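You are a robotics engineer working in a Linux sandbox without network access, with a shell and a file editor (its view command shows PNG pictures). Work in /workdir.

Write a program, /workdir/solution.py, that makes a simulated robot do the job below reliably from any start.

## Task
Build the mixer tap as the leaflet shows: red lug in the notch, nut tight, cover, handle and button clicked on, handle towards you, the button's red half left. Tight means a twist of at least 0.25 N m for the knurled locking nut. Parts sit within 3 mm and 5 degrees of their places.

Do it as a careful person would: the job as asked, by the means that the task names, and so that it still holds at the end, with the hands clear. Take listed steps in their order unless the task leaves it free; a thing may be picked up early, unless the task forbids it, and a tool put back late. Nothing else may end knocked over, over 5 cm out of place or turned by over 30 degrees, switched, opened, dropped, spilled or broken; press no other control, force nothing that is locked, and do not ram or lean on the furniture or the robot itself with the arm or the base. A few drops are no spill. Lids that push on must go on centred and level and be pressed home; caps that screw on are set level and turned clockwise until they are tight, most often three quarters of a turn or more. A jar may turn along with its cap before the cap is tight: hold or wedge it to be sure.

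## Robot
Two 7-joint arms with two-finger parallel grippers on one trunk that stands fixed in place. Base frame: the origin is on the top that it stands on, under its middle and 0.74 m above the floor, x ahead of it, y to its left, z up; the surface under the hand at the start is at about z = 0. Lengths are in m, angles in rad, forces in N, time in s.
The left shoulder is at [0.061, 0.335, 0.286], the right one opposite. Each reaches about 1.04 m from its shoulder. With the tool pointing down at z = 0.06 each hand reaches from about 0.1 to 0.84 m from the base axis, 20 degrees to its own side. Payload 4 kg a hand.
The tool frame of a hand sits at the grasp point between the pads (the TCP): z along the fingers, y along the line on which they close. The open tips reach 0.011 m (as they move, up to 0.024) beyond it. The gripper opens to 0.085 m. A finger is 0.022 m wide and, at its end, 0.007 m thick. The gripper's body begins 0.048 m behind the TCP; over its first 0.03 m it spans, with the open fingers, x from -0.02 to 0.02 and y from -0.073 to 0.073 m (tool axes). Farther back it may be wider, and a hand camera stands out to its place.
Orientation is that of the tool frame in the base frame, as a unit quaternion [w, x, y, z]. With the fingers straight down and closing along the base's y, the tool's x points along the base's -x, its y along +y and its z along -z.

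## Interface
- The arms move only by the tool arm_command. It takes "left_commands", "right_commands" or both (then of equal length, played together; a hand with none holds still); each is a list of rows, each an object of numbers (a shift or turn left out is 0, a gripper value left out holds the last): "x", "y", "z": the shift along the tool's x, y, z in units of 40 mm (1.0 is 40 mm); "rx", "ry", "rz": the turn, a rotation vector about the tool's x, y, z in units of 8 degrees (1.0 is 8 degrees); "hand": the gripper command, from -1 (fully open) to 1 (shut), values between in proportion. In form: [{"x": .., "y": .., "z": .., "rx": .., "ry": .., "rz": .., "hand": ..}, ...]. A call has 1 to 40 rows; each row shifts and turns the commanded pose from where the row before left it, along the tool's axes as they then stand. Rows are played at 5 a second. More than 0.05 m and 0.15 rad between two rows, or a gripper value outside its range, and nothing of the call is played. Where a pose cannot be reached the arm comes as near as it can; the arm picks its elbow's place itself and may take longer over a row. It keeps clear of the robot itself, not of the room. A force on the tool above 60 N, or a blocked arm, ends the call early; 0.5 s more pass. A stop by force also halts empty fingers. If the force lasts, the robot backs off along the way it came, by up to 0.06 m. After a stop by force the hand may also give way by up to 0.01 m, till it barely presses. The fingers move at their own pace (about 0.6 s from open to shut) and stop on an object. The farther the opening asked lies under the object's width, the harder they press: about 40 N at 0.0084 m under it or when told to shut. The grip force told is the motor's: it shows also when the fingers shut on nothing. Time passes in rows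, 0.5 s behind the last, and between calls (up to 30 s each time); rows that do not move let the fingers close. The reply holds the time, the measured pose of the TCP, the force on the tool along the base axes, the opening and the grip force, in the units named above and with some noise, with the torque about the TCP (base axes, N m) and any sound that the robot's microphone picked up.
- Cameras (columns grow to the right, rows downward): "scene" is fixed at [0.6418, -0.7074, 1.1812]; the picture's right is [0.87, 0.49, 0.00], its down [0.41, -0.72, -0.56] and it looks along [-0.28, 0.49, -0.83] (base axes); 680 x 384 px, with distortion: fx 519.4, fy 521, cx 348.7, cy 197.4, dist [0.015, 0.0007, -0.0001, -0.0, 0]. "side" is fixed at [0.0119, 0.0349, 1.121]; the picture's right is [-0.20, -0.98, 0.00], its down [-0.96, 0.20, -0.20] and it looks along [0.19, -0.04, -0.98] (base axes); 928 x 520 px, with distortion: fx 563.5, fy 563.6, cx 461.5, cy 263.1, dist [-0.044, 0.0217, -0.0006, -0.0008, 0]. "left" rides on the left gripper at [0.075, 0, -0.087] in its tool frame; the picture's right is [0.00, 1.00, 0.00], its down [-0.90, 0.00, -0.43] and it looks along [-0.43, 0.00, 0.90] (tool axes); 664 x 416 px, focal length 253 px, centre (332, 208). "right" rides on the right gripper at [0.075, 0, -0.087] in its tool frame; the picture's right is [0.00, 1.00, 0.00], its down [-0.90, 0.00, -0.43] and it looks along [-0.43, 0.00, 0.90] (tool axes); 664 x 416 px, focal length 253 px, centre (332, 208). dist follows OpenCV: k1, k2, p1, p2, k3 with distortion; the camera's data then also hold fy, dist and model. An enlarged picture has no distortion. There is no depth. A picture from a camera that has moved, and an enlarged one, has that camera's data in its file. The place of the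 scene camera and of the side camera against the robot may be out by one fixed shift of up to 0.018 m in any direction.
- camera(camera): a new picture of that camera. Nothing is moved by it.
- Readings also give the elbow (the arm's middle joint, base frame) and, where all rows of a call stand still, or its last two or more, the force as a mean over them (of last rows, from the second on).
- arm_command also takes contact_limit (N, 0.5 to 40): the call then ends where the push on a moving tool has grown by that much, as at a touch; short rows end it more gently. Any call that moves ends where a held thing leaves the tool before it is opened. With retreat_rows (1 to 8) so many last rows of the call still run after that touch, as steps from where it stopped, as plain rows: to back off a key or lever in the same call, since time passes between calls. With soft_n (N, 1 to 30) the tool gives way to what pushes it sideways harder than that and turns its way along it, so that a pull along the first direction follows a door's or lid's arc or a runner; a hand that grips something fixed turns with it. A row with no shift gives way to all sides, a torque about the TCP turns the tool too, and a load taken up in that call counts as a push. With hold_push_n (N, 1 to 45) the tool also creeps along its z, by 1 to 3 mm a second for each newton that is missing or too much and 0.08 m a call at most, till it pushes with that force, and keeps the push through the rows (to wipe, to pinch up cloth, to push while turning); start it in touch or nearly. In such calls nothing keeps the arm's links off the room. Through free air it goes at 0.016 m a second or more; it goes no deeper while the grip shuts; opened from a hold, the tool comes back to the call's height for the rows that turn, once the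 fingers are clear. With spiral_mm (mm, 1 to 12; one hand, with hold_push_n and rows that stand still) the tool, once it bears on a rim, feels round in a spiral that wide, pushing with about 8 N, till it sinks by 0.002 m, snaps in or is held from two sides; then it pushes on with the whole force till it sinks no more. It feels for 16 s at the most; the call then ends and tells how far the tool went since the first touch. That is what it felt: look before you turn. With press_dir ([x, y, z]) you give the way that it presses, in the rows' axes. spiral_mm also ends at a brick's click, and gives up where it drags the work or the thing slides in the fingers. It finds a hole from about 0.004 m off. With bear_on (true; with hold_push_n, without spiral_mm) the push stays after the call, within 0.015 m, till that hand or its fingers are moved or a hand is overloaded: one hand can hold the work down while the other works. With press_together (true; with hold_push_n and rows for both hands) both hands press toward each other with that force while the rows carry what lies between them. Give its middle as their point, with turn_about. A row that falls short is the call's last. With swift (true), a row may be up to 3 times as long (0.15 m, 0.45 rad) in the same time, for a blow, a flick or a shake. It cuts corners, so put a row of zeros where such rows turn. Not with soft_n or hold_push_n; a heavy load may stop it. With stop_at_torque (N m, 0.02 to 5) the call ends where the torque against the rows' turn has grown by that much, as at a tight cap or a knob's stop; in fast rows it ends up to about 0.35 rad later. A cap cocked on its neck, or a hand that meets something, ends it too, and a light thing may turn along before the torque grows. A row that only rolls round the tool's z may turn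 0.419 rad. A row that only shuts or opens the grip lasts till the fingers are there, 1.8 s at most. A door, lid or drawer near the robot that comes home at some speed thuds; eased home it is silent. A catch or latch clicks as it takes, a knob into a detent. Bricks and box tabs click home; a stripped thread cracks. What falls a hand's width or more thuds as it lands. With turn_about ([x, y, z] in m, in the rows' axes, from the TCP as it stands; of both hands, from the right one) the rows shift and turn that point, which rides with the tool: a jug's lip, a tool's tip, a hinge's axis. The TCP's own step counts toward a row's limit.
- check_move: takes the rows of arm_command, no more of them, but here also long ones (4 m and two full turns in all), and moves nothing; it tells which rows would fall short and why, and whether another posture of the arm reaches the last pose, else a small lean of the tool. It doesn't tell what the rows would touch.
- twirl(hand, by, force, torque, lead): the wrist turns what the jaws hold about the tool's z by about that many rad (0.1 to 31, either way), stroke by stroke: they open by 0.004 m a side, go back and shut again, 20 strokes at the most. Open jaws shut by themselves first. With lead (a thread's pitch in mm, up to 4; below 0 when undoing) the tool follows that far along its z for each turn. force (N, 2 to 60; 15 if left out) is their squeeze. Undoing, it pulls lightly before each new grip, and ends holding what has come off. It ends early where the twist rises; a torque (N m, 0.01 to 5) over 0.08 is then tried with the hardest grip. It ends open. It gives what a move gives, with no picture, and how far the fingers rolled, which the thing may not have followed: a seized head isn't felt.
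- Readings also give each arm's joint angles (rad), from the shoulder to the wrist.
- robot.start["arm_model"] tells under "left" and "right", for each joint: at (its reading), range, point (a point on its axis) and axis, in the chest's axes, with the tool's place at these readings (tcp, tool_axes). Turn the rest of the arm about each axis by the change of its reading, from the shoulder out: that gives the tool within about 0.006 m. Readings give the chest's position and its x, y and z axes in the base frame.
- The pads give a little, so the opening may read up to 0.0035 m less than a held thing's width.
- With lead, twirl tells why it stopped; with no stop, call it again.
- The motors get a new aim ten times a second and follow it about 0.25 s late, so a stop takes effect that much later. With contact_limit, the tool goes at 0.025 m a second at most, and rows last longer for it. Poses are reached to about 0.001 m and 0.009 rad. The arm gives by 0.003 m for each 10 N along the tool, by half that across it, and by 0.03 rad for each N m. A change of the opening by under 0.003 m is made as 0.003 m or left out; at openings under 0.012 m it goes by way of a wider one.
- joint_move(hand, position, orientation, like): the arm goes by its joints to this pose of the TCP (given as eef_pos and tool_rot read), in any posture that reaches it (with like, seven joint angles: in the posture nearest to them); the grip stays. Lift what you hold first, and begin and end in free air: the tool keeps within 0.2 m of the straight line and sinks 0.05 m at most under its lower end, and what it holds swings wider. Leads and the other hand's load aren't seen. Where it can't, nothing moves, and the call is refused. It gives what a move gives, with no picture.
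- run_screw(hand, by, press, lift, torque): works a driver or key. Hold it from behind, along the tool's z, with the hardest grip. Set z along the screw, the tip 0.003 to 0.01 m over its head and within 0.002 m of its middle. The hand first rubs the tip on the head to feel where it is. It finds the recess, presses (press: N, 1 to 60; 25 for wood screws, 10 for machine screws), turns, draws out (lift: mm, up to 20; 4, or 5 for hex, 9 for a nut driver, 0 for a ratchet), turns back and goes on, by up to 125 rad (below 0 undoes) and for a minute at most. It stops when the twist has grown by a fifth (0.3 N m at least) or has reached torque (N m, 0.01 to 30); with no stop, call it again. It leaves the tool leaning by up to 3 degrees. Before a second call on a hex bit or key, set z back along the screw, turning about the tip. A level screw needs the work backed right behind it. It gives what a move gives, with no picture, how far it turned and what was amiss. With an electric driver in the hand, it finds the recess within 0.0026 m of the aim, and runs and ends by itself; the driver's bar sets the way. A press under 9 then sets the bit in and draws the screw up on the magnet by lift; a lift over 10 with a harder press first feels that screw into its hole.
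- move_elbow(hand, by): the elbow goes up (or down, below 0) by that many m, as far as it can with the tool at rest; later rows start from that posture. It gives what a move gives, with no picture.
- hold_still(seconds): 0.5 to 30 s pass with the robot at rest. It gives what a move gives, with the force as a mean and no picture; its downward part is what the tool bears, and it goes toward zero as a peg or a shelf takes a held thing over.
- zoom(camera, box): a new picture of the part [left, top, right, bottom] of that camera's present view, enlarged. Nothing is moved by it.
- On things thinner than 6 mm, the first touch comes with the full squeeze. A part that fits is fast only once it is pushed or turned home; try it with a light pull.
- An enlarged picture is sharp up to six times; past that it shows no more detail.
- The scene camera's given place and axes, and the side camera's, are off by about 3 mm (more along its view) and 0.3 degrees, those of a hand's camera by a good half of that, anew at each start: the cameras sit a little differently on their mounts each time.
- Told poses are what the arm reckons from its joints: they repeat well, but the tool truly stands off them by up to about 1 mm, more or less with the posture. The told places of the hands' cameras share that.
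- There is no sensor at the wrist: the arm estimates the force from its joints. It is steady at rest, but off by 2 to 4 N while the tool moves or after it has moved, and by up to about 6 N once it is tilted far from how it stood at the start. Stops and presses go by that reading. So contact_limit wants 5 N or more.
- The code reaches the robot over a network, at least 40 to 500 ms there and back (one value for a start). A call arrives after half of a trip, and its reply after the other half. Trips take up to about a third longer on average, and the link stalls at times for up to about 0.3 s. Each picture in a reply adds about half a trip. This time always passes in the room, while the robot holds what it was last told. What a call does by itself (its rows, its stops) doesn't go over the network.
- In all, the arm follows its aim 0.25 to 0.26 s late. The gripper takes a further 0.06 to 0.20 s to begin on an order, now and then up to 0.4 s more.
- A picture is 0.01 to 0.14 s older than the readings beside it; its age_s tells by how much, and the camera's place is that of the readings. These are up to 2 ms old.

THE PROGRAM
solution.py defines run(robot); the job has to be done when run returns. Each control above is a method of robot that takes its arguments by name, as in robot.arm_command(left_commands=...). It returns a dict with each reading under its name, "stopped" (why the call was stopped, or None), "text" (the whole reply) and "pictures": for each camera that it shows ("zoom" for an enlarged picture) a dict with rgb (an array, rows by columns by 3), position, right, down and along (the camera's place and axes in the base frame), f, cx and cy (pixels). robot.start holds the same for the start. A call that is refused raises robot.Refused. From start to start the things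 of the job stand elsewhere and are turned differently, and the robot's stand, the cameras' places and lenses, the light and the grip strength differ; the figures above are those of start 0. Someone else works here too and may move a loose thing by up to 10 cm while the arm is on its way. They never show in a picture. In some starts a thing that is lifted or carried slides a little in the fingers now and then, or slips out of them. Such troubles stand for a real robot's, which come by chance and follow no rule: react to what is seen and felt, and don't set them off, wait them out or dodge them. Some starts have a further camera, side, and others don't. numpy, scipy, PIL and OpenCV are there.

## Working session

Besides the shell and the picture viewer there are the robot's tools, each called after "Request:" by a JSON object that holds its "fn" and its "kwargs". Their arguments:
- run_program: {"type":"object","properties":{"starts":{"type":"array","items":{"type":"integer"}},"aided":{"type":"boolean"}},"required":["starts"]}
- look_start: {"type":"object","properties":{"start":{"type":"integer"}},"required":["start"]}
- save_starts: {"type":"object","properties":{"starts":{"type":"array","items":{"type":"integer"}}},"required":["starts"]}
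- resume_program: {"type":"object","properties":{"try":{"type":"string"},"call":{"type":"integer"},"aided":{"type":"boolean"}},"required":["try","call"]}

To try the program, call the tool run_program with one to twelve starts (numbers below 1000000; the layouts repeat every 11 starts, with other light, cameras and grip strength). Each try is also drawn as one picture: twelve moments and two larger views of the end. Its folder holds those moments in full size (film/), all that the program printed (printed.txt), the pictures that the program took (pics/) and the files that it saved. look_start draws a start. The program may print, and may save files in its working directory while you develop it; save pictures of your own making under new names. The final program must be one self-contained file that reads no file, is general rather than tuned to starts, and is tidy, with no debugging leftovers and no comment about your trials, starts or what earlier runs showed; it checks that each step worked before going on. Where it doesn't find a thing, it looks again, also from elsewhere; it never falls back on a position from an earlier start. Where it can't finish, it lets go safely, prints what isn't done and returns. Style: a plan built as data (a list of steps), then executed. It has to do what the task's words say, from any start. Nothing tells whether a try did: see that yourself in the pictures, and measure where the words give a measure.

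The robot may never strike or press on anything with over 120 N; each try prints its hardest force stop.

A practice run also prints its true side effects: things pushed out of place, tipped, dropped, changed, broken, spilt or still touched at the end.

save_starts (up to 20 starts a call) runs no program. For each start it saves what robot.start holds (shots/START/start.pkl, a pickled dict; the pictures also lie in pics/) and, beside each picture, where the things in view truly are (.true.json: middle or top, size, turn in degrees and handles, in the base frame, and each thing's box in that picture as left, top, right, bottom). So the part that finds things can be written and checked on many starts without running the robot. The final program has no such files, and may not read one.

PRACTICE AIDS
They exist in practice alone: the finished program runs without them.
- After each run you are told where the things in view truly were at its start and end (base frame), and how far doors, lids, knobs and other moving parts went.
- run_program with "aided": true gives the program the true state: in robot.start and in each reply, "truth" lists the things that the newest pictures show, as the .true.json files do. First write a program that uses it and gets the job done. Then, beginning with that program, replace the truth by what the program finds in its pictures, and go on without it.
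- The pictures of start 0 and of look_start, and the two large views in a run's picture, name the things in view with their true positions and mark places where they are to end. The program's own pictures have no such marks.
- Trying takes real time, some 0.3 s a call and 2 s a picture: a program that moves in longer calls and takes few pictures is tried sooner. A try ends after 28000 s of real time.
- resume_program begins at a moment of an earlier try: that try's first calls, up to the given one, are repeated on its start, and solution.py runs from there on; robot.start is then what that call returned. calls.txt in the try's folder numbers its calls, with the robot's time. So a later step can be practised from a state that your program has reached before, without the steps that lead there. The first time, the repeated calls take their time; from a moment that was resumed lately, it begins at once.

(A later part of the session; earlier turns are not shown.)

```bash
cd /workdir; cat src/40_arm.py src/50_room.py src/60_mover.py
```

```text
# ---------------------------------------------------------------- arms

CAMERA = frame((0.075, 0, -0.087), np.column_stack([(0, 1, 0), (-0.903, 0, -0.4297), (-0.4297, 0, 0.903)]))
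CAMERA_F, CAMERA_SIZE = 252.7, np.array([664, 416])
FULL_OPENING = 0.085
NO_BALLS = np.zeros((0, 4))
SWIVELS = np.array([0.0, 0.45, -0.45, 0.9, -0.9])


def tip_reach(opening):
    """How far the finger tips stand beyond the TCP; they swing forward as they close."""
    return np.sqrt(0.0575 ** 2 - (opening / 2 - 0.0055) ** 2) - 0.033


def balls(places, radius):
    places = np.asarray(places, float)
    return np.concatenate([places, np.broadcast_to(radius, places.shape[:-1])[..., None]], axis=-1)


def carried_balls(pose, local):
    return balls(carried(pose, local[:, :3]), local[:, 3])


def hand_balls(opening):
    """Balls (x, y, z, radius) in the tool frame that cover the fingers, the camera and the wrist."""
    tip, pad = tip_reach(opening) / MM, opening / 2 / MM
    finger = [(x, pad + 3.5, tip - back, 4) for x in (-7, 0, 7) for back in (4, 13)]
    finger += [(0, pad + 10, tip - 29, 11), (0, pad + 14, tip - 47, 15), (0, 43 + pad / 4, -63, 20), (0, 18, -66, 20)]
    rest = [(0, 0, -100, 40), (0, 0, -140, 46), (0, 0, -195, 46), (0, 0, -250, 48), (0, 0, -310, 55),
            (75, 0, -87, 27), (58, 22, -150, 28), (58, -22, -150, 28)]
    return np.vstack([finger, np.multiply(finger, (1, -1, 1, 1)), rest]) * MM


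class Arm:
    """One arm: its kinematics, its moves and its camera."""

    def __init__(self, robot, name, readings):
        self.robot, self.name, self.readings = robot, name, readings
        self.aim, self.mount, self.tap = self.pose, np.zeros(6), None
        self.cargo, self.clicks = NO_BALLS, 0
        self.gain = colour_gain(robot.start["pictures"][name]["rgb"], np.ones(3))
        model = robot.start["arm_model"][name]
        points, axes = np.array(model["point"] + [model["tcp"]]), unit(np.array(model["axis"]))
        for joint, angle in enumerate(model["at"]):
            undo = Rotation.from_rotvec(-angle * axes[joint])
            points[joint + 1:] = undo.apply(points[joint + 1:] - points[joint]) + points[joint]
            axes[joint + 1:] = axes[joint + 1:] @ undo.as_matrix().T
        self.signs, self.range = np.round(axes.sum(1)), np.array(model["range"])
        self.shoulder = np.append(points[0, :2], points[1, 2]) + readings["chest position"]
        self.lengths = np.diff(points[[1, 3, 5, 7], 2])

    def reading(self, name):
        return np.array(self.readings[f"{self.name}_{name}"], float)

    @property
    def pose(self):
        return frame(self.reading("eef_pos"), Rotation.from_quat(np.roll(self.reading("tool_rot"), -1)).as_matrix())

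    @property
    def opening(self):
        return float(self.reading("gripper_width"))

    @property
    def joints(self):
        return self.reading("joint angles")

    def chain(self, joints):
        """Elbow, wrist and tool pose for joint angles."""
        angles, rotation, place, places = joints * self.signs, np.eye(3), self.shoulder, []
        for link, length in enumerate(self.lengths):
            rotation = rotation @ spin(2, angles[..., 2 * link]) @ spin(1, angles[..., 2 * link + 1])
            place = place + length * rotation[..., 2]
            places.append(place)
        tool = np.zeros(place.shape[:-1] + (4, 4))
        tool[..., :3, :3], tool[..., :3, 3], tool[..., 3, 3] = rotation @ spin(2, angles[..., 6] + np.pi), place, 1
        return places[0], places[1], tool

    def link_balls(self, joints):
        """Balls (x, y, z, radius) along the upper arm and the forearm."""
        elbow, wrist, _ = self.chain(joints)
        places = [self.shoulder + (elbow - self.shoulder) * share for share in (0.4, 0.6, 0.8, 1)]
        places += [elbow + (wrist - elbow) * share for share in (0.25, 0.5, 0.75)]
        return balls(np.stack(places, axis=-2), 0.06)

    def all_balls(self, joints):
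        hand = carried_balls(self.chain(joints)[2], np.vstack([hand_balls(self.opening), self.cargo]))
        return np.concatenate([self.link_balls(joints), hand], axis=-2)

    def solve(self, poses, swivel):
        """Joint angles for poses at a swivel of the upper arm, and how far they stay from the joints' ends."""
        upper, fore, hand = self.lengths
        x, y, z = np.moveaxis(poses[..., :3, 3] - hand * poses[..., :3, 2] - self.shoulder, -1, 0)
        bend = np.arccos(np.clip((x * x + y * y + z * z - upper ** 2 - fore ** 2) / (2 * upper * fore), -1, 1))
        out, along = fore * np.sin(bend), upper + fore * np.cos(bend)
        square = x * x + y * y - (out * np.sin(swivel)) ** 2
        ahead = np.sqrt(np.maximum(square, 0))
        pan = wrapped(np.arctan2(y, x) - np.arctan2(out * np.sin(swivel), ahead))
        lift = np.arctan2(ahead, z) - np.arctan2(out * np.cos(swivel), along)
        forearm = spin(2, pan) @ spin(1, lift) @ spin(2, swivel) @ spin(1, bend)
        rest = np.swapaxes(forearm, -1, -2) @ poses[..., :3, :3] @ spin(2, np.pi)
        side = np.where(rest[..., 0, 2] < 0, -1, 1)
        joints = self.signs * np.stack(np.broadcast_arrays(
            pan, lift, swivel, bend, np.arctan2(side * rest[..., 1, 2], side * rest[..., 0, 2]),
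            side * np.arccos(np.clip(rest[..., 2, 2], -1, 1)),
            np.arctan2(side * rest[..., 2, 1], -side * rest[..., 2, 0])), axis=-1)
        slack = np.minimum(joints - self.range[:, 0], self.range[:, 1] - joints).min(-1)
        return joints, np.where(square > 0, np.minimum(slack, bend - 0.25), -1)

    def call(self, control, **arguments):
        reply = getattr(self.robot, control)(**arguments)
        self.readings.update(reply)
        self.clicks += "snap" in reply["text"] or "click" in reply["text"]
        if "left the tool" in (reply["stopped"] or ""):
            self.aim = self.pose
            raise Dropped("the part slipped out of the fingers")
        return reply

    def rows(self, goal, step, angle_step=0.14):
        """Rows of arm_command that lead from the present aim straight to the goal."""
        distance, angle = apart(self.aim, goal)
        count = max(1, int(np.ceil(max(distance / step, angle / angle_step))))
        turn = Rotation.from_matrix(self.aim[:3, :3].T @ goal[:3, :3]).as_rotvec() / count
        shift = self.aim[:3, :3].T @ (goal[:3, 3] - self.aim[:3, 3]) / count
        return [dict(zip(("x", "y", "z", "rx", "ry", "rz"),
                         np.append(Rotation.from_rotvec(-row * turn).apply(shift) / 0.04, turn / (8 * DEG)).tolist()))
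                for row in range(count)]

    def play(self, rows, **options):
        return self.call("arm_command", **{f"{self.name}_commands": rows}, **options)

    def line(self, goal, step=0.035, **options):
        """Moves straight to the goal; returns why the move stopped early, or None."""
        step = max(step, apart(self.aim, goal)[0] / 39.5)
        stopped = self.play(self.rows(goal, step), **options)["stopped"]
        distance, angle = apart(self.pose, goal)
        short = not options and (distance > 4 * MM or angle > 2 * DEG)
        self.aim = self.pose if stopped or short else goal
        return stopped or ("the arm fell short" if short else None)

    def move(self, goal, **options):
        stopped = self.line(goal, **options)
        if stopped:
            raise Setback(stopped)

    def check(self, goal):
        """The robot's verdict on the straight way to the goal."""
        return self.robot.check_move(**{f"{self.name}_commands": self.rows(goal, 4, 7)})["text"]

    def settle(self, goal):
        """Goes to the goal and takes out the error that the readings show."""
        self.move(goal, step=0.02)
        for _ in range(2):
            distance, angle = apart(self.pose, goal)
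            if distance < 0.8 * MM and angle < 0.6 * DEG:
                break
            self.line(halfway(self.aim, goal @ np.linalg.inv(self.pose) @ self.aim))

    def swing(self, goal, joints):
        """Goes to the goal by the joints; tells whether the robot took the order."""
        quaternion = np.roll(Rotation.from_matrix(goal[:3, :3]).as_quat(), 1)
        try:
            stopped = self.call("joint_move", hand=self.name, position=goal[:3, 3].tolist(),
                                orientation=quaternion.tolist(), like=np.asarray(joints).tolist())["stopped"]
        except self.robot.Refused:
            return False
        self.aim = self.pose if stopped else goal
        return True

    def feel_round(self, force):
        """Presses down in a small spiral, till what the hand holds sinks in."""
        self.play([{"z": 0.0}] * 2, hold_push_n=force, spiral_mm=4, press_dir=(-self.aim[2, :3]).tolist())
        self.aim = self.pose

    def twirl(self, angle, pitch, torque):
        """Screws on what the fingers hold; returns why that ended early, or None."""
        stopped = self.call("twirl", hand=self.name, by=angle, lead=pitch, torque=torque)["stopped"]
        self.aim = self.pose
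        return stopped

    def set_opening(self, opening):
        self.play([{"hand": float(np.clip(1 - 2 * opening / FULL_OPENING, -1, 1))}])

    def picture(self):
        picture = self.robot.camera(camera=self.name)["pictures"][self.name]
        self.gain = colour_gain(picture["rgb"], self.gain)
        return View.of(picture, self.mount, self.gain)

    def enlarged(self, middle, half):
        middle = np.clip(middle, half, CAMERA_SIZE - half)
        box = np.round(np.append(middle - half, middle + half)).astype(int).tolist()
        return View.of(self.robot.zoom(camera=self.name, box=box)["pictures"]["zoom"], self.mount, self.gain)

    def tiles(self):
        """Enlarged pictures that together cover the view above the fingers' joints."""
        return [self.enlarged(CAMERA_SIZE * middle, CAMERA_SIZE * 0.175)
                for middle in product((0.175, 0.5, 0.825), (0.175, 0.5))]

    def zoom(self, point, radius):
        """An enlarged picture of the ball of this radius around the point."""
        local = np.linalg.solve(self.pose @ CAMERA, np.append(point, 1))[:3]
        middle = CAMERA_SIZE / 2 + CAMERA_F * local[:2] / local[2]
        half = CAMERA_SIZE / 2 * np.clip(CAMERA_F * radius * np.linalg.norm(local) / local[2] ** 2 / 208, 1 / 6, 1)
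        return self.enlarged(middle, half)


# ---------------------------------------------------------------- the room, and routes through it

def pillar(place, radius, low, high, direction=0.0, reach=(0.0, 0.0)):
    """An upright cylinder; reach draws it out along and across the direction, into a box with round corners."""
    return [place[0], place[1], (low + high) / 2, radius, (high - low) / 2, direction, *reach]


def pillars_of(spheres):
    spheres = np.reshape(spheres, (-1, 4))
    return np.column_stack([spheres, 0.8 * spheres[:, 3], np.zeros((len(spheres), 3))])


MAST = np.array([pillar((0, 0), 0.05, 0, 0.08), pillar((-0.1, 0), 0.07, 0.76, 0.9),
                 pillar((-0.016, 0), 0.012, 0.075, 0.11, reach=(0.076, 0.016))]
                + [pillar((-0.266 * (z - 0.1), 0), 0.027, z - 0.02, z + 0.02) for z in np.arange(0.12, 0.74, 0.04)])


def beside(places, obstacle):
    """How far the places are from a pillar, seen from above."""
    x, y, _, radius, _, direction, length, width = obstacle
    local = (places[..., :2] - (x, y)) @ spin(2, direction)[:2, :2]
    return np.hypot(np.maximum(np.abs(local[..., 0]) - length, 0), np.maximum(np.abs(local[..., 1]) - width, 0)) - radius


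def gaps(spheres, pillars):
    """The clearance of each ball from the nearest pillar."""
    nearest = np.full(spheres.shape[:-1], np.inf)
    for obstacle in pillars:
        aside, above = beside(spheres, obstacle), np.abs(spheres[..., 2] - obstacle[2]) - obstacle[4]
        outside = np.hypot(np.maximum(aside, 0), np.maximum(above, 0))
        nearest = np.minimum(nearest, outside + np.minimum(np.maximum(aside, above), 0))
    return nearest - spheres[..., 3]


def crowding(spheres, clearances, margin=0.008):
    """A cost for balls that come near something; it is about 1 for each that touches."""
    return (np.maximum(1 - clearances / (margin + 0.5 * spheres[..., 3]), 0) ** 2).sum(-1)


def hindrance(spheres, pillars, margin=0.008):
    clearances = gaps(spheres, pillars)
    return np.where(clearances.min(-1) > -2 * MM, crowding(spheres, clearances, margin), np.inf)


class Room:
    """How high unknown things may stand: wherever a camera saw bare table, its line of sight was free."""
    CELL, CORNER, SHAPE = 5 * MM, np.array([-0.4, -0.85]), (260, 360)
    LEVELS = np.array([0.0, 0.02, 0.04, 0.07, 0.11, 0.16, 0.22])

    def __init__(self):
        self.cells = self.CORNER + self.CELL * np.moveaxis(np.indices(self.SHAPE), 0, -1)
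        self.free = np.zeros(self.LEVELS.shape + self.SHAPE, bool)
        self.known = np.zeros(self.SHAPE, bool)
        self.distances = np.zeros(self.free.shape, np.float32)

    def add(self, view):
        bare = cv2.morphologyEx((view.bare > 0.5).astype(np.uint8), cv2.MORPH_OPEN, np.ones((3, 3)))
        for index, level in enumerate(self.LEVELS):
            self.free[index:] |= view.sample(bare, view.project(balls(self.cells, level))) > 0

    def leave_out(self, pillars):
        """Works out the distances to unknown things, which are all but these."""
        for obstacle in pillars:
            self.known |= beside(self.cells, obstacle) < 12 * MM
        for index, free in enumerate(self.free):
            self.distances[index] = self.CELL * cv2.distanceTransform(np.uint8(self.known | free), cv2.DIST_L2, 3)

    def cell(self, places):
        return np.clip(np.round((places[..., :2] - self.CORNER) / self.CELL).astype(int), 0, np.array(self.SHAPE) - 1)

    def gaps(self, spheres):
        cell = self.cell(spheres)
        level = np.maximum(np.searchsorted(self.LEVELS, spheres[..., 2] - 0.7 * spheres[..., 3]) - 1, 0)
        return self.distances[level, cell[..., 0], cell[..., 1]] - spheres[..., 3]

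    def doubt(self, spheres):
        """A cost for balls in or near space that was never seen to be free; high up, only walls can be there."""
        near = np.clip(1 - self.gaps(spheres) / (0.008 + 0.5 * spheres[..., 3]), 0, 2) ** 2
        return (near * np.where(spheres[..., 2] > 0.28, 0.03, 0.25)).sum(-1)


@dataclass
class Route:
    """Tool poses that one arm can pass through in straight lines, and its joint angles there."""
    arm: Arm
    poses: np.ndarray
    joints: np.ndarray
    cost: float
    choice: int


def routes(arm, poses, hand, pillars, room, bias=0.0, cargo=NO_BALLS, start=None):
    """Rates choices of pose sequences (choices by poses by 4 by 4); returns the feasible ones, best first."""
    start = arm.joints if start is None else start
    joints, slack = (np.stack(values) for values in zip(*(arm.solve(poses, swivel) for swivel in SWIVELS)))
    feasible = (slack.min(-1) > 0.04) & (np.abs(np.diff(joints, axis=2)).max((2, 3), initial=0) < 2)
    cost = np.where(feasible, 4 * np.maximum(0.35 - slack.min(-1), 0) + 0.8 * SWIVELS[:, None] ** 2 + bias, np.inf)
    cost += 0.06 * np.abs(joints[:, :, 0] - start).max(-1)
    cost[feasible] += hindrance(arm.link_balls(joints[feasible]), pillars).max(-1, initial=0)
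    joints, cost = joints[cost.argmin(0), np.arange(len(poses))], cost.min(0)
    feasible = np.isfinite(cost)
    spheres = carried_balls(poses[feasible], np.vstack([hand, cargo]))
    cost[feasible] += (hindrance(spheres, pillars) + room.doubt(spheres)).max(-1, initial=0)
    if len(cargo):
        swings = arm.chain(np.linspace(start, joints[feasible, 0], 16, axis=1))[2]
        cost[feasible] += hindrance(carried_balls(swings, cargo), pillars, margin=0.03).max(-1, initial=0)
    return [Route(arm, poses[choice], joints[choice], cost[choice], choice)
            for choice in np.argsort(cost) if np.isfinite(cost[choice])]


def hands_down(places, yaws, pitches=0.0):
    places, yaws, pitches = np.broadcast_arrays(places, np.asarray(yaws)[..., None], np.asarray(pitches)[..., None])
    return np.array([hand_down(*each) for each in zip(places, yaws[:, 0], pitches[:, 0])])


def at_least(poses, height):
    lifted = np.array(poses)
    lifted[..., 2, 3] = np.maximum(lifted[..., 2, 3], height)
    return lifted


# ---------------------------------------------------------------- moving about

CARRY_HEIGHT, PARK_HEIGHT = 0.29, 0.37
YAWS = np.arange(0, 360, 15) * DEG


class Mover:
    """Takes either arm to a place, with the other one out of its way."""

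    def __init__(self, robot):
        self.robot, readings = robot, dict(robot.start)
        self.arms = [Arm(robot, name, readings) for name in ("left", "right")]
        self.worker, self.room = self.arms[0], Room()
        self.frame_parts = np.vstack([MAST] + [
            [pillar(arm.shoulder, 0.05, 0, 0.2), pillar(arm.shoulder, 0.065, 0.2, 0.34),
             pillar(arm.shoulder - [0.025, 0, 0], 0.04, 0, 0.12)] for arm in self.arms])
        for arm in self.arms:
            self.room.add(View.of(robot.start["pictures"][arm.name], arm.mount, arm.gain))
        self.room.leave_out(self.frame_parts)

    def other(self, arm):
        return self.arms[arm is self.arms[0]]

    def rise(self, arm, height=CARRY_HEIGHT):
        if arm.aim[2, 3] < height - 0.005:
            arm.line(at_least(arm.aim, height), step=0.025)

    def make_way(self, arm, joints):
        """Parks the other arm if it is near this one at any of these joint angles."""
        spheres = arm.all_balls(joints)
        idle, busy = self.other(arm), pillars_of(spheres[spheres[..., 3] > 5 * MM])
        if gaps(idle.all_balls(idle.joints), busy).min() > 0.05:
            return
        self.rise(idle)
        radius, azimuth, turn = grid((0.17, 0.23, 0.3), np.arange(-120, 121, 20) * DEG, YAWS[::3])
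        places = idle.shoulder * [1, 1, 0] + np.column_stack([radius * np.cos(azimuth), radius * np.sin(azimuth),
                                                              np.full(len(radius), PARK_HEIGHT)])
        poses, hand = hands_down(places, azimuth + turn)[:, None], hand_balls(idle.opening)
        nearness = hindrance(carried_balls(poses[:, 0], hand), busy, margin=0.1)
        for route in routes(idle, poses, hand, np.vstack([self.frame_parts, busy]), self.room, nearness)[:12]:
            if idle.swing(route.poses[0], route.joints[0]):
                return

    def go(self, route):
        """Brings the arm to the route's first pose, which is high enough to swing to; tells whether it is there."""
        arm = route.arm
        self.rise(arm)
        self.make_way(arm, np.vstack([np.linspace(arm.joints, route.joints[0], 6)[1:], route.joints[1:]]))
        if "no clear posture" in arm.check(route.poses[-1]):
            return False
        return arm.swing(route.poses[0], route.joints[0]) and apart(arm.pose, route.poses[0])[0] < 0.005

    def take(self, choices):
        """Follows the first of the routes that the robot accepts up to its first pose."""
        for route in sorted(choices, key=lambda choice: choice.cost)[:15]:
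            if self.go(route):
                self.worker = route.arm
                return route
        raise Setback("no way there is clear")
```

```bash
cd /workdir; cat src/70_scout.py src/80_hands.py
```

```text
# ---------------------------------------------------------------- knowing where things are

STATIONS = (((0.25, -0.14), 180), ((0.25, -0.14), 0), ((0.27, 0.26), 180), ((0.27, 0.26), 0))
MORE_STATIONS = (((0.2, 0.45), 0), ((0.12, 0.17), 0), ((0.12, -0.17), 0), ((0.25, -0.45), 0), ((0.25, 0.05), 90),
                 ((0.25, 0.05), -90), ((0.42, 0.45), 180), ((0.42, -0.35), 180), ((0.38, 0.05), 180),
                 ((0.0, 0.17), 90), ((0.0, -0.17), -90), ((0.1, 0.55), -90), ((0.1, -0.55), 90))
STATION_HEIGHT = 0.36


@dataclass(frozen=True, eq=False)
class Seat:
    """Where a part goes: the heights of its underside (mm) as it meets the tap and when home, and its turn."""
    kind: Kind
    meets: float
    home: float
    turn: float = 0
    press: tuple = ()       # for a push fit: the opening of the fingers that press it home, and the height of its face

    def on(self, tap):
        return raised(tap @ turned(self.turn * DEG), self.home * MM)


@dataclass(eq=False)
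class Part:
    seat: Seat
    kind: Kind
    pose: np.ndarray = None         # None while it is held or lost
    last_place: np.ndarray = None
    mounted: bool = False
    clicked: bool = False

    @property
    def name(self):
        return self.kind.name

    def lose(self, place):
        self.pose, self.last_place, self.mounted = None, place, False

    def pillars(self):
        if self.pose is None:
            return np.zeros((0, 8))
        ends = carried(self.pose, [(0, 0, 0), (0, 0, self.kind.height * MM)])
        radius = self.kind.radius * MM + np.linalg.norm(np.diff(ends[:, :2], axis=0)) / 2
        return np.vstack([pillar(ends.mean(0), radius, *np.sort(ends[:, 2])),
                          pillars_of(carried_balls(self.pose, self.kind.limb_balls))])


class Scout(Mover):
    """Finds the tap and the parts."""

    def __init__(self, robot, seats):
        super().__init__(robot)
        self.parts, self.tap = {seat: Part(seat, seat.kind) for seat in seats}, None

    def loose(self):
        return [part for part in self.parts.values() if not part.mounted]

    def pillars(self, but=None, stack=True):
        """The robot's frame, the tap and the parts; without the stack, only the limbs of what is mounted."""
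        pillars = [self.frame_parts]
        if self.tap is not None:
            pillars.append(pillar(self.tap[:3, 3], 3 * MM, 0, 0.03, heading(self.tap), (0.052, 0.072)))
            pillars += [pillar(self.tap[:3, 3], BODY.radius * MM, 0, BODY.height * MM)] * stack
        pillars += [part.pillars()[int(part.mounted and not stack):] for part in self.parts.values() if part is not but]
        return np.vstack(pillars)

    def look_down(self, place, yaw):
        """A view from above at a station, by whichever arm gets there best."""
        dx, dy, turn = grid((0, -0.04, 0.04), (0, -0.04, 0.04), np.array([0, -15, 15, -40, 40]) * DEG)
        poses = hands_down(np.column_stack([place[0] + dx, place[1] + dy, np.full(len(dx), STATION_HEIGHT)]),
                           yaw * DEG + turn)[:, None]
        arm = self.take(route for arm in self.arms for route in routes(
            arm, poses, hand_balls(FULL_OPENING), self.frame_parts, self.room, 10 * np.hypot(dx, dy) + 2 * np.abs(turn))).arm
        if arm.opening < FULL_OPENING - 5 * MM:
            arm.set_opening(FULL_OPENING)
        wide = arm.picture()
        self.room.add(wide)
        return View.from_above([wide] + arm.tiles())

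    def search(self, stations, wanted, least=1):
        """Looks from one station after another, till the wanted parts are found; notes all loose parts that it sees."""
        found, views = [], []
        for index, station in enumerate(stations):
            try:
                views.append(self.look_down(*station))
            except Setback:
                continue
            names = [part.name for part in self.loose()] + [BODY.name] * (self.tap is None)
            found += [each for each in sightings(views[-1], names) if not self.through_tap(each)]
            self.note(agreed(found, names), views)
            self.room.leave_out(self.pillars())
            if index + 1 >= least and self.tap is not None and all(part.pose is not None for part in wanted):
                return
        raise Setback("not found: " + (", ".join(part.name for part in wanted if part.pose is None) or BODY.name))

    def through_tap(self, sighting):
        return (self.tap is not None and sighting.kind is not BODY
                and sighting.miss(carried(self.tap, bar((0, 0, 0.06), (0, 0, 0.12)))) < 15 * MM)

    def note(self, seen, views):
        unseen = self.loose()
        for sighting in seen:
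            if sighting.kind is BODY:
                self.tap = self.facing_robot(sighting.pose, views)
                continue
            part = min((part for part in unseen if part.name == sighting.kind.name),
                       key=lambda part: 0.04 if part.pose is None else apart(part.pose, sighting.pose)[0])
            part.kind, part.pose = sighting.kind, sighting.pose
            unseen.remove(part)

    @staticmethod
    def facing_robot(pose, views):
        """The tap's frame, its x square to the block's long side and towards the robot: the side of the notch."""
        guesses = [pose @ turned(angle * DEG) for angle in range(0, 180, 2)]
        fits = [refine(view, BLOCK, scan(view, BLOCK, guesses, 5 * MM), (2 * MM, 2 * MM, MM, 1e-4, 1e-4, 0.05))
                for view in views]
        towards = np.arctan2(-pose[1, 3], -pose[0, 3])
        angle = towards + wrapped(heading(max(fits, key=lambda fit: fit[1])[0]) - towards, np.pi)
        return frame(pose[:3, 3] * [1, 1, 0], spin(2, angle))

    def survey(self):
        self.search(STATIONS + MORE_STATIONS, self.loose(), len(STATIONS))

    def find_again(self, part):
        place = part.last_place[:2]
        towards = np.arctan2(place[1], place[0]) / DEG
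        others = sorted(STATIONS + MORE_STATIONS, key=lambda station: np.linalg.norm(station[0] - place))
        self.search([(place, towards), (place, towards + 180), *others], [part])

    def measure_body(self):
        for arm in self.arms:
            self.calibrate(arm)
        self.tap[:3, 3] = np.mean([arm.tap[:3, 3] for arm in self.arms], axis=0)

    def calibrate(self, arm):
        """Looks at the body's rim from several sides, to learn how the camera sits and where the arm finds the tap."""
        tour = ((0, CARRY_HEIGHT), (0, 0.15), (55, 0.2), (110, 0.15), (110, 0.25))
        poses = np.array([[hand_down(self.tap[:3, 3] + UP * height, yaw + turn * DEG) for turn, height in tour]
                          for yaw in YAWS])
        route = self.take(routes(arm, poses, hand_balls(FULL_OPENING), self.pillars(), self.room))
        arm.mount, body, cameras, rims, blocks = np.zeros(6), self.tap, [], [], []
        for pose in route.poses:
            arm.move(pose)
            view = arm.zoom(carried(body, BODY.top)[0], 0.036)
            body, quality = sighted(view, BODY, body, 10 * MM)
            if quality > 0.35:
                cameras.append(view.pose)
                rims.append(np.linalg.solve(view.pose, body @ np.append(BODY.top, 1))[:3])
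        if len(rims) < 4:
            raise Setback("the rim of the tap body isn't clear to see")
        rims, cameras = np.array(rims), np.array(cameras)

        def misfit(guess):
            errors = (carried(cameras @ twist(guess[:6]), rims[:, None])[:, 0] - guess[6:]) / (0.002 * rims[:, 2:])
            return np.hstack([errors.ravel(), guess[:3] / (2 * MM), guess[3:6] / 0.003, (guess[8] - BODY.top[2]) / MM])

        fit = least_squares(misfit, np.append(np.zeros(6), self.tap[:3, 3] + BODY.top), x_scale=MM, loss="soft_l1")
        arm.mount, arm.tap = fit.x[:6], frame(fit.x[6:] - BODY.top, self.tap[:3, :3])

    def look_closely(self, arm, part):
        """Renews the part's pose from a close picture; tells whether it lies as it was thought to."""
        before, lay = part.pose, part.kind
        view = arm.zoom(carried(before, lay.top)[0], 0.1 if lay.limb else (lay.radius + 22) * MM)
        flat = before @ np.linalg.inv(lay.stance)
        best = max((lying(view, kind, flat @ kind.stance, 14 * MM) for kind in KINDS if kind.name == lay.name),
                   key=lambda each: each.score)
        if best.score < 0.3:
            part.lose(before[:3, 3])
            return False
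        part.kind, part.pose = best.kind, best.pose
        if not lay.marks and abs(wrapped(heading(best.pose) - heading(before))) > np.pi / 2:
            part.pose = part.pose @ turned(np.pi)
        distance, angle = apart(before, part.pose)
        return best.kind is lay and distance < 16 * MM and angle < 14 * DEG

    def stand_over(self, tips, opening, bias=0.0):
        """Sets a hand upright on the tap's axis, with its finger tips at this height."""
        choices = []
        for arm in self.arms:
            tools = hands_down(arm.tap[:3, 3] + UP * (tips + tip_reach(opening)), YAWS)
            choices += routes(arm, np.stack([at_least(tools, CARRY_HEIGHT), tools], axis=1), hand_balls(opening),
                              self.pillars(stack=False), self.room, bias + 0.5 * (arm is not self.worker))
        route = self.take(choices)
        route.arm.set_opening(opening)
        route.arm.move(raised(route.poses[1], 0.02))
        route.arm.settle(route.poses[1])
        return route.arm

    def inspect(self, part):
        """Finds a part on the tap; returns by how much it stands above its seat (mm) and is turned from it (degrees)."""
        seat, arm = part.seat, self.worker
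        above = max(seat.home + seat.kind.height, BODY.height) * MM + 0.05
        self.rise(arm, above)
        for view_number in range(3):
            if view_number:
                arm = self.stand_over(above, FULL_OPENING, 3 * (np.abs(wrapped(YAWS - heading(arm.aim))) < 1))
            expected = seat.on(arm.tap)
            view = arm.zoom(carried(expected, seat.kind.top)[0], 0.09 if seat.kind.limb else 0.045)
            pose, quality = seated(view, seat.kind, expected, 15 * MM)
            excess = (pose[2, 3] - expected[2, 3]) / MM
            if quality > 0.4 and excess > -2.8:
                part.pose = pose
                return excess, wrapped(heading(pose) - heading(expected)) / DEG * bool(seat.kind.marks)
        part.lose(self.tap[:3, 3])
        raise Setback(f"the {part.name} isn't on the tap")


# ---------------------------------------------------------------- taking parts and putting them down

SQUEEZE = 12 * MM
LOOK_BACK, HOVER = 70 * MM, 12 * MM
LOWEST_TCP = 0.09       # below this the palm would meet the top of the tap body


@dataclass
class Load:
    """A part in a hand; held is its pose in the tool frame."""
    arm: Arm
    part: Part
    grip: Grip
    held: np.ndarray
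    offers: int = 0

    @property
    def pose(self):
        return self.arm.pose @ self.held

    def tool(self, poses):
        return poses @ np.linalg.inv(self.held)


class Handler(Scout):
    """Picks parts up, carries them and lets go of them."""

    def __init__(self, robot, seats):
        super().__init__(robot, seats)
        self.load = None

    def ways_on(self, arm, part, held, turns, start=None):
        """Routes that bring a held part onto the tap at one of the turns: from high above it to its lowest."""
        seat = part.seat
        tools = np.array([arm.tap @ turned(turn) for turn in turns]) @ np.linalg.inv(held)
        lowest = at_least(raised(tools, seat.home * MM), LOWEST_TCP)
        hover = raised(tools, seat.meets * MM + HOVER)
        poses = np.stack([at_least(raised(hover, 0.04), CARRY_HEIGHT), hover, lowest], axis=1)
        return routes(arm, poses, hand_balls(part.kind.grip.opening), self.pillars(but=part, stack=False), self.room,
                      cargo=carried_balls(held, part.kind.limb_balls), start=start)

    def grasps(self, part):
        """Routes to the part, rated by how well the arm can then also bring it to its seat."""
        grips, leans = part.kind.grip.poses()
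        tools = part.pose @ grips
        look = tools @ frame((0, 0, -LOOK_BACK))
        poses = np.stack([at_least(look, CARRY_HEIGHT), look, tools, at_least(tools, CARRY_HEIGHT)], axis=1)
        turns = [part.seat.turn * DEG] if part.kind.marks else YAWS[::4]
        hand, pillars = hand_balls(part.kind.grip.opening), self.pillars(but=part)
        for arm in self.arms:
            for route in routes(arm, poses, hand, pillars, self.room, 3 * np.abs(leans))[:24]:
                for onward in self.ways_on(arm, part, np.linalg.inv(grips[route.choice]), turns, route.joints[-1])[:1]:
                    yield replace(route, cost=route.cost + onward.cost)

    def fetch(self, part):
        for _ in range(4):
            if part.pose is None:
                self.find_again(part)
            route = self.take(self.grasps(part))
            load = Load(route.arm, part, part.kind.grip, np.linalg.solve(route.poses[2], part.pose))
            load.arm.set_opening(load.grip.opening)
            load.arm.move(route.poses[1])
            if self.look_closely(load.arm, part):
                return self.grasp(load)
        raise Setback(f"the {part.name} isn't where it was seen")

    def grasp(self, load):
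        arm, part, grip = load.arm, load.part, load.grip
        goal = load.tool(part.pose)
        arm.settle(goal @ frame((0, 0, -min(0.045, (part.kind.height - grip.tips + 4) * MM))))
        arm.line(raised(goal, -4 * MM * grip.felt), step=(2 if grip.felt else 4) * MM, contact_limit=6)
        if arm.pose[2, 3] > goal[2, 3] + 2.5 * MM:
            raise Setback(f"the fingers met something on their way to the {part.name}")
        arm.set_opening(grip.width * MM - SQUEEZE)
        load.held = np.linalg.solve(arm.pose, part.pose)
        self.load, arm.cargo, part.pose = load, carried_balls(load.held, part.kind.limb_balls), None
        self.feel_hold()
        arm.line(raised(arm.aim, 0.035), step=8 * MM)
        self.feel_hold()

    def feel_hold(self):
        """Checks by the opening that the part is between the fingers."""
        if not -4.5 * MM < self.load.arm.opening - self.load.grip.width * MM < 3 * MM:
            raise Dropped(f"the {self.load.part.name} isn't in the fingers")

    def look_at_load(self):
        """Renews the part's pose in the hand; returns by how much it had shifted."""
        self.feel_hold()
        load, kind = self.load, self.load.part.seat.kind
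        view = load.arm.zoom(carried(load.pose, kind.top)[0], (kind.radius + (24 if kind.limb else 12)) * MM)
        pose, quality = gripped(view, kind, load.pose, load.arm.pose)
        shift = apart(pose, load.pose)[0]
        if quality < 0.35:
            raise Setback(f"the {kind.name} isn't clear to see in the fingers")
        load.held = np.linalg.solve(load.arm.pose, pose)
        return shift

    def let_go(self, mounted):
        load, self.load = self.load, None
        load.arm.cargo = NO_BALLS
        load.part.pose, load.part.mounted = load.part.seat.on(load.arm.tap) if mounted else load.pose, mounted
        load.arm.set_opening(load.grip.opening)

    def set_down(self, reserved=NO_BALLS):
        """Sets the load on bare table, with room for the fingers all round, and away from the reserved balls."""
        load, kind = self.load, self.load.part.seat.kind
        arm, pillars = load.arm, np.vstack([self.pillars(), pillars_of(reserved)])
        dx, dy, turn = grid(*[np.arange(-0.3, 0.31, 0.03)] * 2, YAWS[::4])
        spots = np.column_stack([load.pose[0, 3] + dx, load.pose[1, 3] + dy, np.zeros(len(dx))])
        space = np.minimum(self.room.gaps(balls(spots, 0)), np.min([beside(spots, each) for each in pillars], axis=0))
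        chosen = np.flatnonzero(space > kind.radius * MM + 0.035)
        tools = load.tool(np.array([frame(spots[index]) @ turned(turn[index]) @ kind.stance for index in chosen]))
        bias = 4 * np.hypot(dx, dy)[chosen] + 25 * np.maximum(0.1 - space[chosen], 0)
        route = self.take(routes(arm, np.stack([at_least(tools, CARRY_HEIGHT), tools], axis=1),
                                 hand_balls(load.grip.opening), pillars, self.room, bias, arm.cargo))
        arm.move(raised(route.poses[1], 0.02), step=0.025)
        arm.line(raised(route.poses[1], -6 * MM), step=2 * MM, contact_limit=6)
        load.part.kind = kind
        self.let_go(mounted=False)
        load.part.pose = route.poses[1] @ load.held
        arm.line(arm.aim @ frame((0, 0, -0.04)))

    def recover(self, setback):
        """After a setback: notes where a dropped part left the hand, and regrips one that didn't go on twice."""
        load = self.load
        if load and isinstance(setback, Dropped):
            over_tap = np.linalg.norm((load.pose - self.tap)[:2, 3]) < 0.015
            self.let_go(mounted=over_tap)
            if not over_tap:
                load.part.lose(load.pose[:3, 3])
        elif load and load.offers > 1:
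            self.set_down()
```

```bash
cd /workdir; cat src/85_job.py src/90_plan.py dev/hooks.py dev/dbg.py mk.sh build.sh
```

```text
# ---------------------------------------------------------------- building the tap

TIGHT, THREAD_PITCH, THREAD_START = 0.45, 1.5, 114
CLICK_FORCE = 38


class Job(Handler):
    """The steps of the plan; each may be called again after a setback."""

    def offer(self, part):
        """Brings the part to just above where it meets the tap; returns its place there at height zero."""
        if self.load is None:
            self.fetch(part)
        load, seat = self.load, part.seat
        load.offers += 1
        turns = [seat.turn * DEG] if seat.kind.marks else YAWS
        route = self.take(self.ways_on(load.arm, part, load.held, turns))
        self.feel_hold()
        place = load.arm.tap @ turned(turns[route.choice])
        load.arm.move(raised(route.poses[1], 5 * MM), step=0.025)
        for _ in range(3):
            shift = self.look_at_load()
            load.arm.settle(load.tool(raised(place, (seat.meets + 5) * MM)))
            if shift < 2 * MM:
                break
        return place

    def lower(self, place, height, force, step=2 * MM):
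        """Lowers the load to the height (mm) or till it meets this force; returns the height that it came to."""
        load = self.load
        load.arm.line(load.tool(raised(place, height * MM)), step=step, contact_limit=force)
        return (load.pose[2, 3] - place[2, 3]) / MM

    def enter(self, place, height, slack):
        """Lowers the load to within slack of the height (mm); where it bears on a rim, feels for the way in."""
        load = self.load
        if self.lower(place, height - 2, 7) > height + slack:
            load.arm.feel_round(7)
            reached = load.pose[2, 3] - place[2, 3]
            if reached / MM > height + slack:
                raise Setback(f"the {load.part.name} doesn't go on")
            load.held = np.linalg.solve(load.arm.pose, raised(place, reached))

    def confirm(self, part, height=2.5, turn=3.5):
        excess, twisted = self.inspect(part)
        if excess > height or abs(twisted) > turn:
            raise Setback(f"the {part.name} sits {excess:.0f} mm high and {twisted:.0f} degrees round")

    def drop_on(self, part):
        """For the ring that is held by its wall: it is let go on the rim and slides down by itself."""
        if not part.mounted:
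            self.lower(self.offer(part), part.seat.meets - 2.5, 6, MM)
            self.let_go(mounted=True)
        self.confirm(part)

    def slide_on(self, part):
        if not part.mounted:
            place, load, seat = self.offer(part), self.load, part.seat
            deepest = max(seat.home + (1.5 - load.grip.tips if load.grip.tips < 0 else -2),
                          (LOWEST_TCP - load.tool(place)[2, 3]) / MM)
            self.enter(place, seat.meets - 7, 2)
            if deepest < seat.meets - 12:
                self.lower(place, deepest, 12, 4 * MM)
            self.let_go(mounted=True)
        self.confirm(part, height=4 if part.kind.limb else 2.5)

    def clear_below(self, spout):
        """Puts aside the parts that would be out of reach under the mounted spout."""
        limb = carried_balls(spout.seat.on(self.tap), spout.kind.limb_balls)
        if self.load:
            self.set_down(limb)
        for part in self.loose():
            if part is not spout and part.pose is None:
                self.find_again(part)
            if part is not spout and np.linalg.norm(limb[:, :2] - part.pose[:2, 3], axis=1).min() < 0.065:
                self.fetch(part)
                self.set_down(limb)

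    def key_in(self, part):
        """For the cartridge: where its lug lands on the rim, it is tried a little to either side."""
        if not part.mounted:
            place, seat = self.offer(part), part.seat
            self.enter(place, seat.meets - 10, 3)
            for turn in (0, 4, -4, 8, -8):
                self.load.arm.move(self.load.tool(raised(place @ turned(turn * DEG), (seat.home + 12) * MM)), step=4 * MM)
                if self.lower(place @ turned(turn * DEG), seat.home - 3, 8) < seat.home + 3.5:
                    break
            else:
                raise Setback("the lug doesn't find the notch")
            self.let_go(mounted=True)
        self.confirm(part)

    def screw_on(self, part):
        if not part.mounted:
            self.enter(self.offer(part), THREAD_START - 2, 5)
            self.let_go(mounted=True)
        excess, _ = self.inspect(part)
        arm = self.stand_over((part.seat.home + excess + NUT.grip.tips) * MM, NUT.grip.opening)
        stopped = arm.twirl(31, THREAD_PITCH, TIGHT) or arm.twirl(12, THREAD_PITCH, TIGHT)
        self.confirm(part, height=1.8)
        if "torque asked" not in (stopped or ""):
            raise Setback(f"the nut isn't tight: {stopped or 'it keeps turning'}")

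    def click_on(self, part):
        seat, clicks = part.seat, sum(arm.clicks for arm in self.arms)
        if not part.mounted:
            self.enter(self.offer(part), seat.home - 1, 4.5)
            self.let_go(mounted=True)
        excess, _ = self.inspect(part)
        opening, face = seat.press
        arm = self.stand_over((seat.home + excess + face + 5) * MM, opening * MM)
        arm.line(raised(arm.aim, -(max(excess, 0) + 22) * MM), step=MM, contact_limit=CLICK_FORCE)
        part.clicked |= sum(arm.clicks for arm in self.arms) > clicks
        self.confirm(part)
        if not part.clicked:
            raise Setback(f"the {part.name} didn't click")

    def withdraw(self):
        if self.load:
            self.set_down()
        for arm in self.arms:
            self.rise(arm)


# ---------------------------------------------------------------- the plan

@dataclass(frozen=True)
class Step:
    goal: str
    action: object
    seat: Seat = None


SPOUT_SEAT = Seat(SPOUT, 118, 51.5)
PLAN = [
    Step("parts found", Job.survey),
    Step("tap body measured", Job.measure_body),
    Step("gasket on the body", Job.drop_on, Seat(GASKET, 118, 30)),
    Step("plinth ring on the gasket", Job.slide_on, Seat(PLINTH, 118, 34)),
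    Step("lower slide ring on", Job.slide_on, Seat(SLIDE, 118, 47)),
    Step("room made for the spout", Job.clear_below, SPOUT_SEAT),
    Step("spout on", Job.slide_on, SPOUT_SEAT),
    Step("upper slide ring on", Job.slide_on, Seat(SLIDE, 118, 101.5)),
    Step("cartridge in, its red lug in the notch", Job.key_in, Seat(CARTRIDGE, 118, 80)),
    Step("nut tight", Job.screw_on, Seat(NUT, 140, 108)),
    Step("dome cover clicked on", Job.click_on, Seat(DOME, 135, 108, press=(34, 23.5))),
    Step("handle clicked on, towards the robot", Job.click_on, Seat(HANDLE, 152, 137, press=(16, 22))),
    Step("button clicked on, red half left", Job.click_on, Seat(BUTTON, 165, 159, -90, press=(0, 11.5))),
    Step("hands clear", Job.withdraw),
]
ATTEMPTS = 6


def achieve(job, step):
    """Tries the step till its checks pass; tells whether they did."""
    setback = None
    for _ in range(ATTEMPTS):
        try:
            if setback:
                job.recover(setback)
            step.action(job, *([job.parts[step.seat]] if step.seat else []))
            return True
        except Setback as trouble:
            setback = trouble
            print(f"{step.goal}: {trouble}")
    return False


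def run(robot):
    job = Job(robot, [step.seat for step in PLAN if step.seat])
    for index, step in enumerate(PLAN):
        if not achieve(job, step):
            left = PLAN[index:-1] if achieve(job, PLAN[-1]) else PLAN[index:]
            print("Not done: " + "; ".join(step.goal for step in left))
            return
    print("The tap is built.")

# ---- development hooks
import functools, os
_N=[0];_JOB=[None];_TRUTH={};_CALLS=[0]
def _log(*a): print(*a,flush=True)
def _wrapfit(name):
    f=globals()[name]
    @functools.wraps(f)
    def g(view,kind,guess,*a,**k):
        r=f(view,kind,guess,*a,**k)
        if view.size[0]>1000: return r
        P,q=(r.pose,r.score) if isinstance(r,Sighting) else r
        _N[0]+=1;nm=f"f{_N[0]:03d}_{name}_{kind.name.split()[0]}"
        im=show(view,[(kind.outline,P)]);cv2.imwrite(nm+'.jpg',im,[1,90])
        job=_JOB[0];arm=min(job.arms,key=lambda a:np.linalg.norm((a.pose@CAMERA)[:3,3]-view.eye))
        pickle.dump(dict(rgb=np.clip(view.rgb,0,255).astype(np.uint8),pose=view.pose,f=view.f,centre=view.centre,kind=KINDS.index(kind),guess=guess,args=a,fit=P,q=q,tool=arm.pose,opening=arm.opening),open(nm+'.pkl','wb'))
        _log(f"    {nm} q {q:.2f} {ps(P)} | d {np.round((P[:3,3]-guess[:3,3])*1000,1)} {apart(P,guess)[1]/DEG:.1f}deg")
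        return r
    globals()[name]=g
for _n in ('lying','sighted','gripped','seated'): _wrapfit(_n)
class _Rb:
    def __init__(s,r): s._r=r
    def __getattr__(s,k):
        f=getattr(s._r,k)
        if not callable(f) or k=='Refused': return f
        def g(**a):
            _CALLS[0]+=1
            try: r=f(**a)
            except s._r.Refused as e:
                _log('    REFUSED',k,e);raise
            if k in('arm_command','joint_move','twirl','hold_still'):
                n=a.get('hand') or ('left' if 'left_commands' in a else 'right')
                ex=" ".join(l for l in r["text"].split("\n") if not l.startswith(("left_","right_","time_s","chest","left joints","right joints"))).strip().replace("the force on the tool changed by as much as was asked; the commanded pose now lies on the row's line, as far along as the tool got","TOUCH")
                o={x:y for x,y in a.items() if x not in('left_commands','right_commands','hand','position','orientation','like')}
                rows=a.get(n+'_commands',[]);hand=[round(x['hand'],2) for x in rows if 'hand' in x]
                if 'heard' in ex and not _TRUTH.get('k'): _TRUTH['k']=1;_log([k for k in r if not k.startswith(('left','right'))])
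                if VERBOSE or r['stopped'] or 'sound' in ex or o:
                    _log(f"   #{_CALLS[0]} t{r['time_s']:.0f} {n[0]} {k[:5]}{len(rows)} {o or ''}{hand or ''} p{np.round(np.array(r[n+'_eef_pos'])*1000,1)} F{np.round(r[n+'_force'],1)} w{r[n+'_gripper_width']*1000:.1f} {ex[:300]}")
            return r
        return g
VERBOSE=True
def _wrapm(cls,name,post=None):
    f=getattr(cls,name)
    @functools.wraps(f)
    def g(self,*a,**k):
        r=f(self,*a,**k)
        post(self,r,*a)
        return r
    setattr(cls,name,g)
def _desc(T):
    z=T[:3,2];return f"yaw {heading(T)/DEG:.0f} lean {np.arccos(-z[2])/DEG:.0f}"
_wrapm(Mover,'take',lambda s,r,*a:_log(f"  take {r.arm.name} cost {r.cost:.2f} {_desc(r.poses[-1])} swivel {r.joints[0][2]:.2f}"))
_wrapm(Scout,'calibrate',lambda s,r,arm:_log('  calib',arm.name,np.round(arm.mount*1000,1),ps(arm.tap)))
_wrapm(Job,'lower',lambda s,r,*a:_log(f'  lower to {a[1]:.1f} -> {r:.1f}'))
_wrapm(Scout,'search',lambda s,r,*a:_log('  search:',ps(s.tap),'\n'+'\n'.join(f"      {p.kind.name} {p.kind.rise} {ps(p.pose) if p.pose is not None else None}" for p in s.loose())))
_achieve=achieve
_wrapm(Scout,'inspect',lambda s,r,p:_log(f'  inspect {p.name} {r[0]:.1f} mm {r[1]:.1f} deg'))
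def _state(job):
    return dict(tap=job.tap,parts=[(KINDS.index(p.kind),p.pose,p.last_place,p.mounted,p.clicked) for p in job.parts.values()],
        arms=[(a.mount,a.tap,a.gain) for a in job.arms],worker=job.arms.index(job.worker),room=(job.room.free,job.room.known),start={k:job.robot.start[k] for k in('arm_model','pictures')})
def achieve(job,step):
    _JOB[0]=job;i=PLAN.index(step)
    if RESUME and i<RESUME[1]: return True
    if RESUME and i==RESUME[1]:
        st=_ST[0];job.tap=st['tap'];job.worker=job.arms[st['worker']]
        for p,(k,*r) in zip(job.parts.values(),st['parts']): p.kind=KINDS[k];p.pose,p.last_place,p.mounted,p.clicked=r
        for a,x in zip(job.arms,st['arms']): a.mount,a.tap,a.gain=x
        job.room.free,job.room.known=st['room'];job.room.leave_out(job.pillars())
    import gzip;pickle.dump(_state(job),gzip.open(f'state{i}.pkl','wb',1))
    _log(f"=== {i} {step.goal} (call {_CALLS[0]}, t {job.arms[0].readings['time_s']:.0f}, real {time.time()-_T0:.0f})")
    if STOP is not None and i>=STOP: return True
    return _achieve(job,step)
_run=run;_ST=[None];_T0=time.time()
RESUME=None;STOP=None
def run(robot):
    if RESUME:
        import gzip;_ST[0]=pickle.load(gzip.open(f'/workdir/{RESUME[0]}/state{RESUME[1]}.pkl','rb'));robot.start.update(_ST[0]['start'])
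    _run(_Rb(robot))

# ---- development helpers
import pickle, time, sys
np.set_printoptions(precision=4, suppress=True, linewidth=200)
def show(view, items, name=None, scale=1):
    im = cv2.resize(np.clip(view.rgb[..., ::-1],0,255).astype(np.uint8), None, fx=scale, fy=scale, interpolation=cv2.INTER_CUBIC)
    for outline, pose, *bl in items:
        for u in (view.trace(outline, pose, *bl)[1] + .5) * scale - .5:
            cv2.circle(im, tuple(np.round(u * 16).astype(int)), 14, (255, 0, 255), -1, cv2.LINE_AA, 4)
    if name: cv2.imwrite(name + '.png', im)
    return im
def ps(T):
    return f"xyz {np.round(T[:3,3]*1000,2)} head {heading(T)/DEG:.1f} z {np.round(T[:3,2]/DEG,1)[:2]}"
def load_view(path, mount=np.zeros(6)):
    import json
    p = json.load(open(path[:-4] + '.json')); p['rgb'] = cv2.imread(path)[..., ::-1].copy()
    return View.of(p, mount, np.ones(3))
#!/bin/bash
# dev build; extra python lines as arguments
cd /workdir; cat src/[1-9]*.py dev/dbg.py dev/hooks.py > solution.py; for l in "$@"; do echo "$l" >> solution.py; done; python3 -m py_compile solution.py && rm -rf __pycache__; python3 -m pyflakes solution.py 2>/dev/null | head
#!/bin/bash
# usage: build.sh files...  -> solution.py
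cd /workdir; cat "$@" > solution.py; python3 -m py_compile solution.py && rm -rf __pycache__
```

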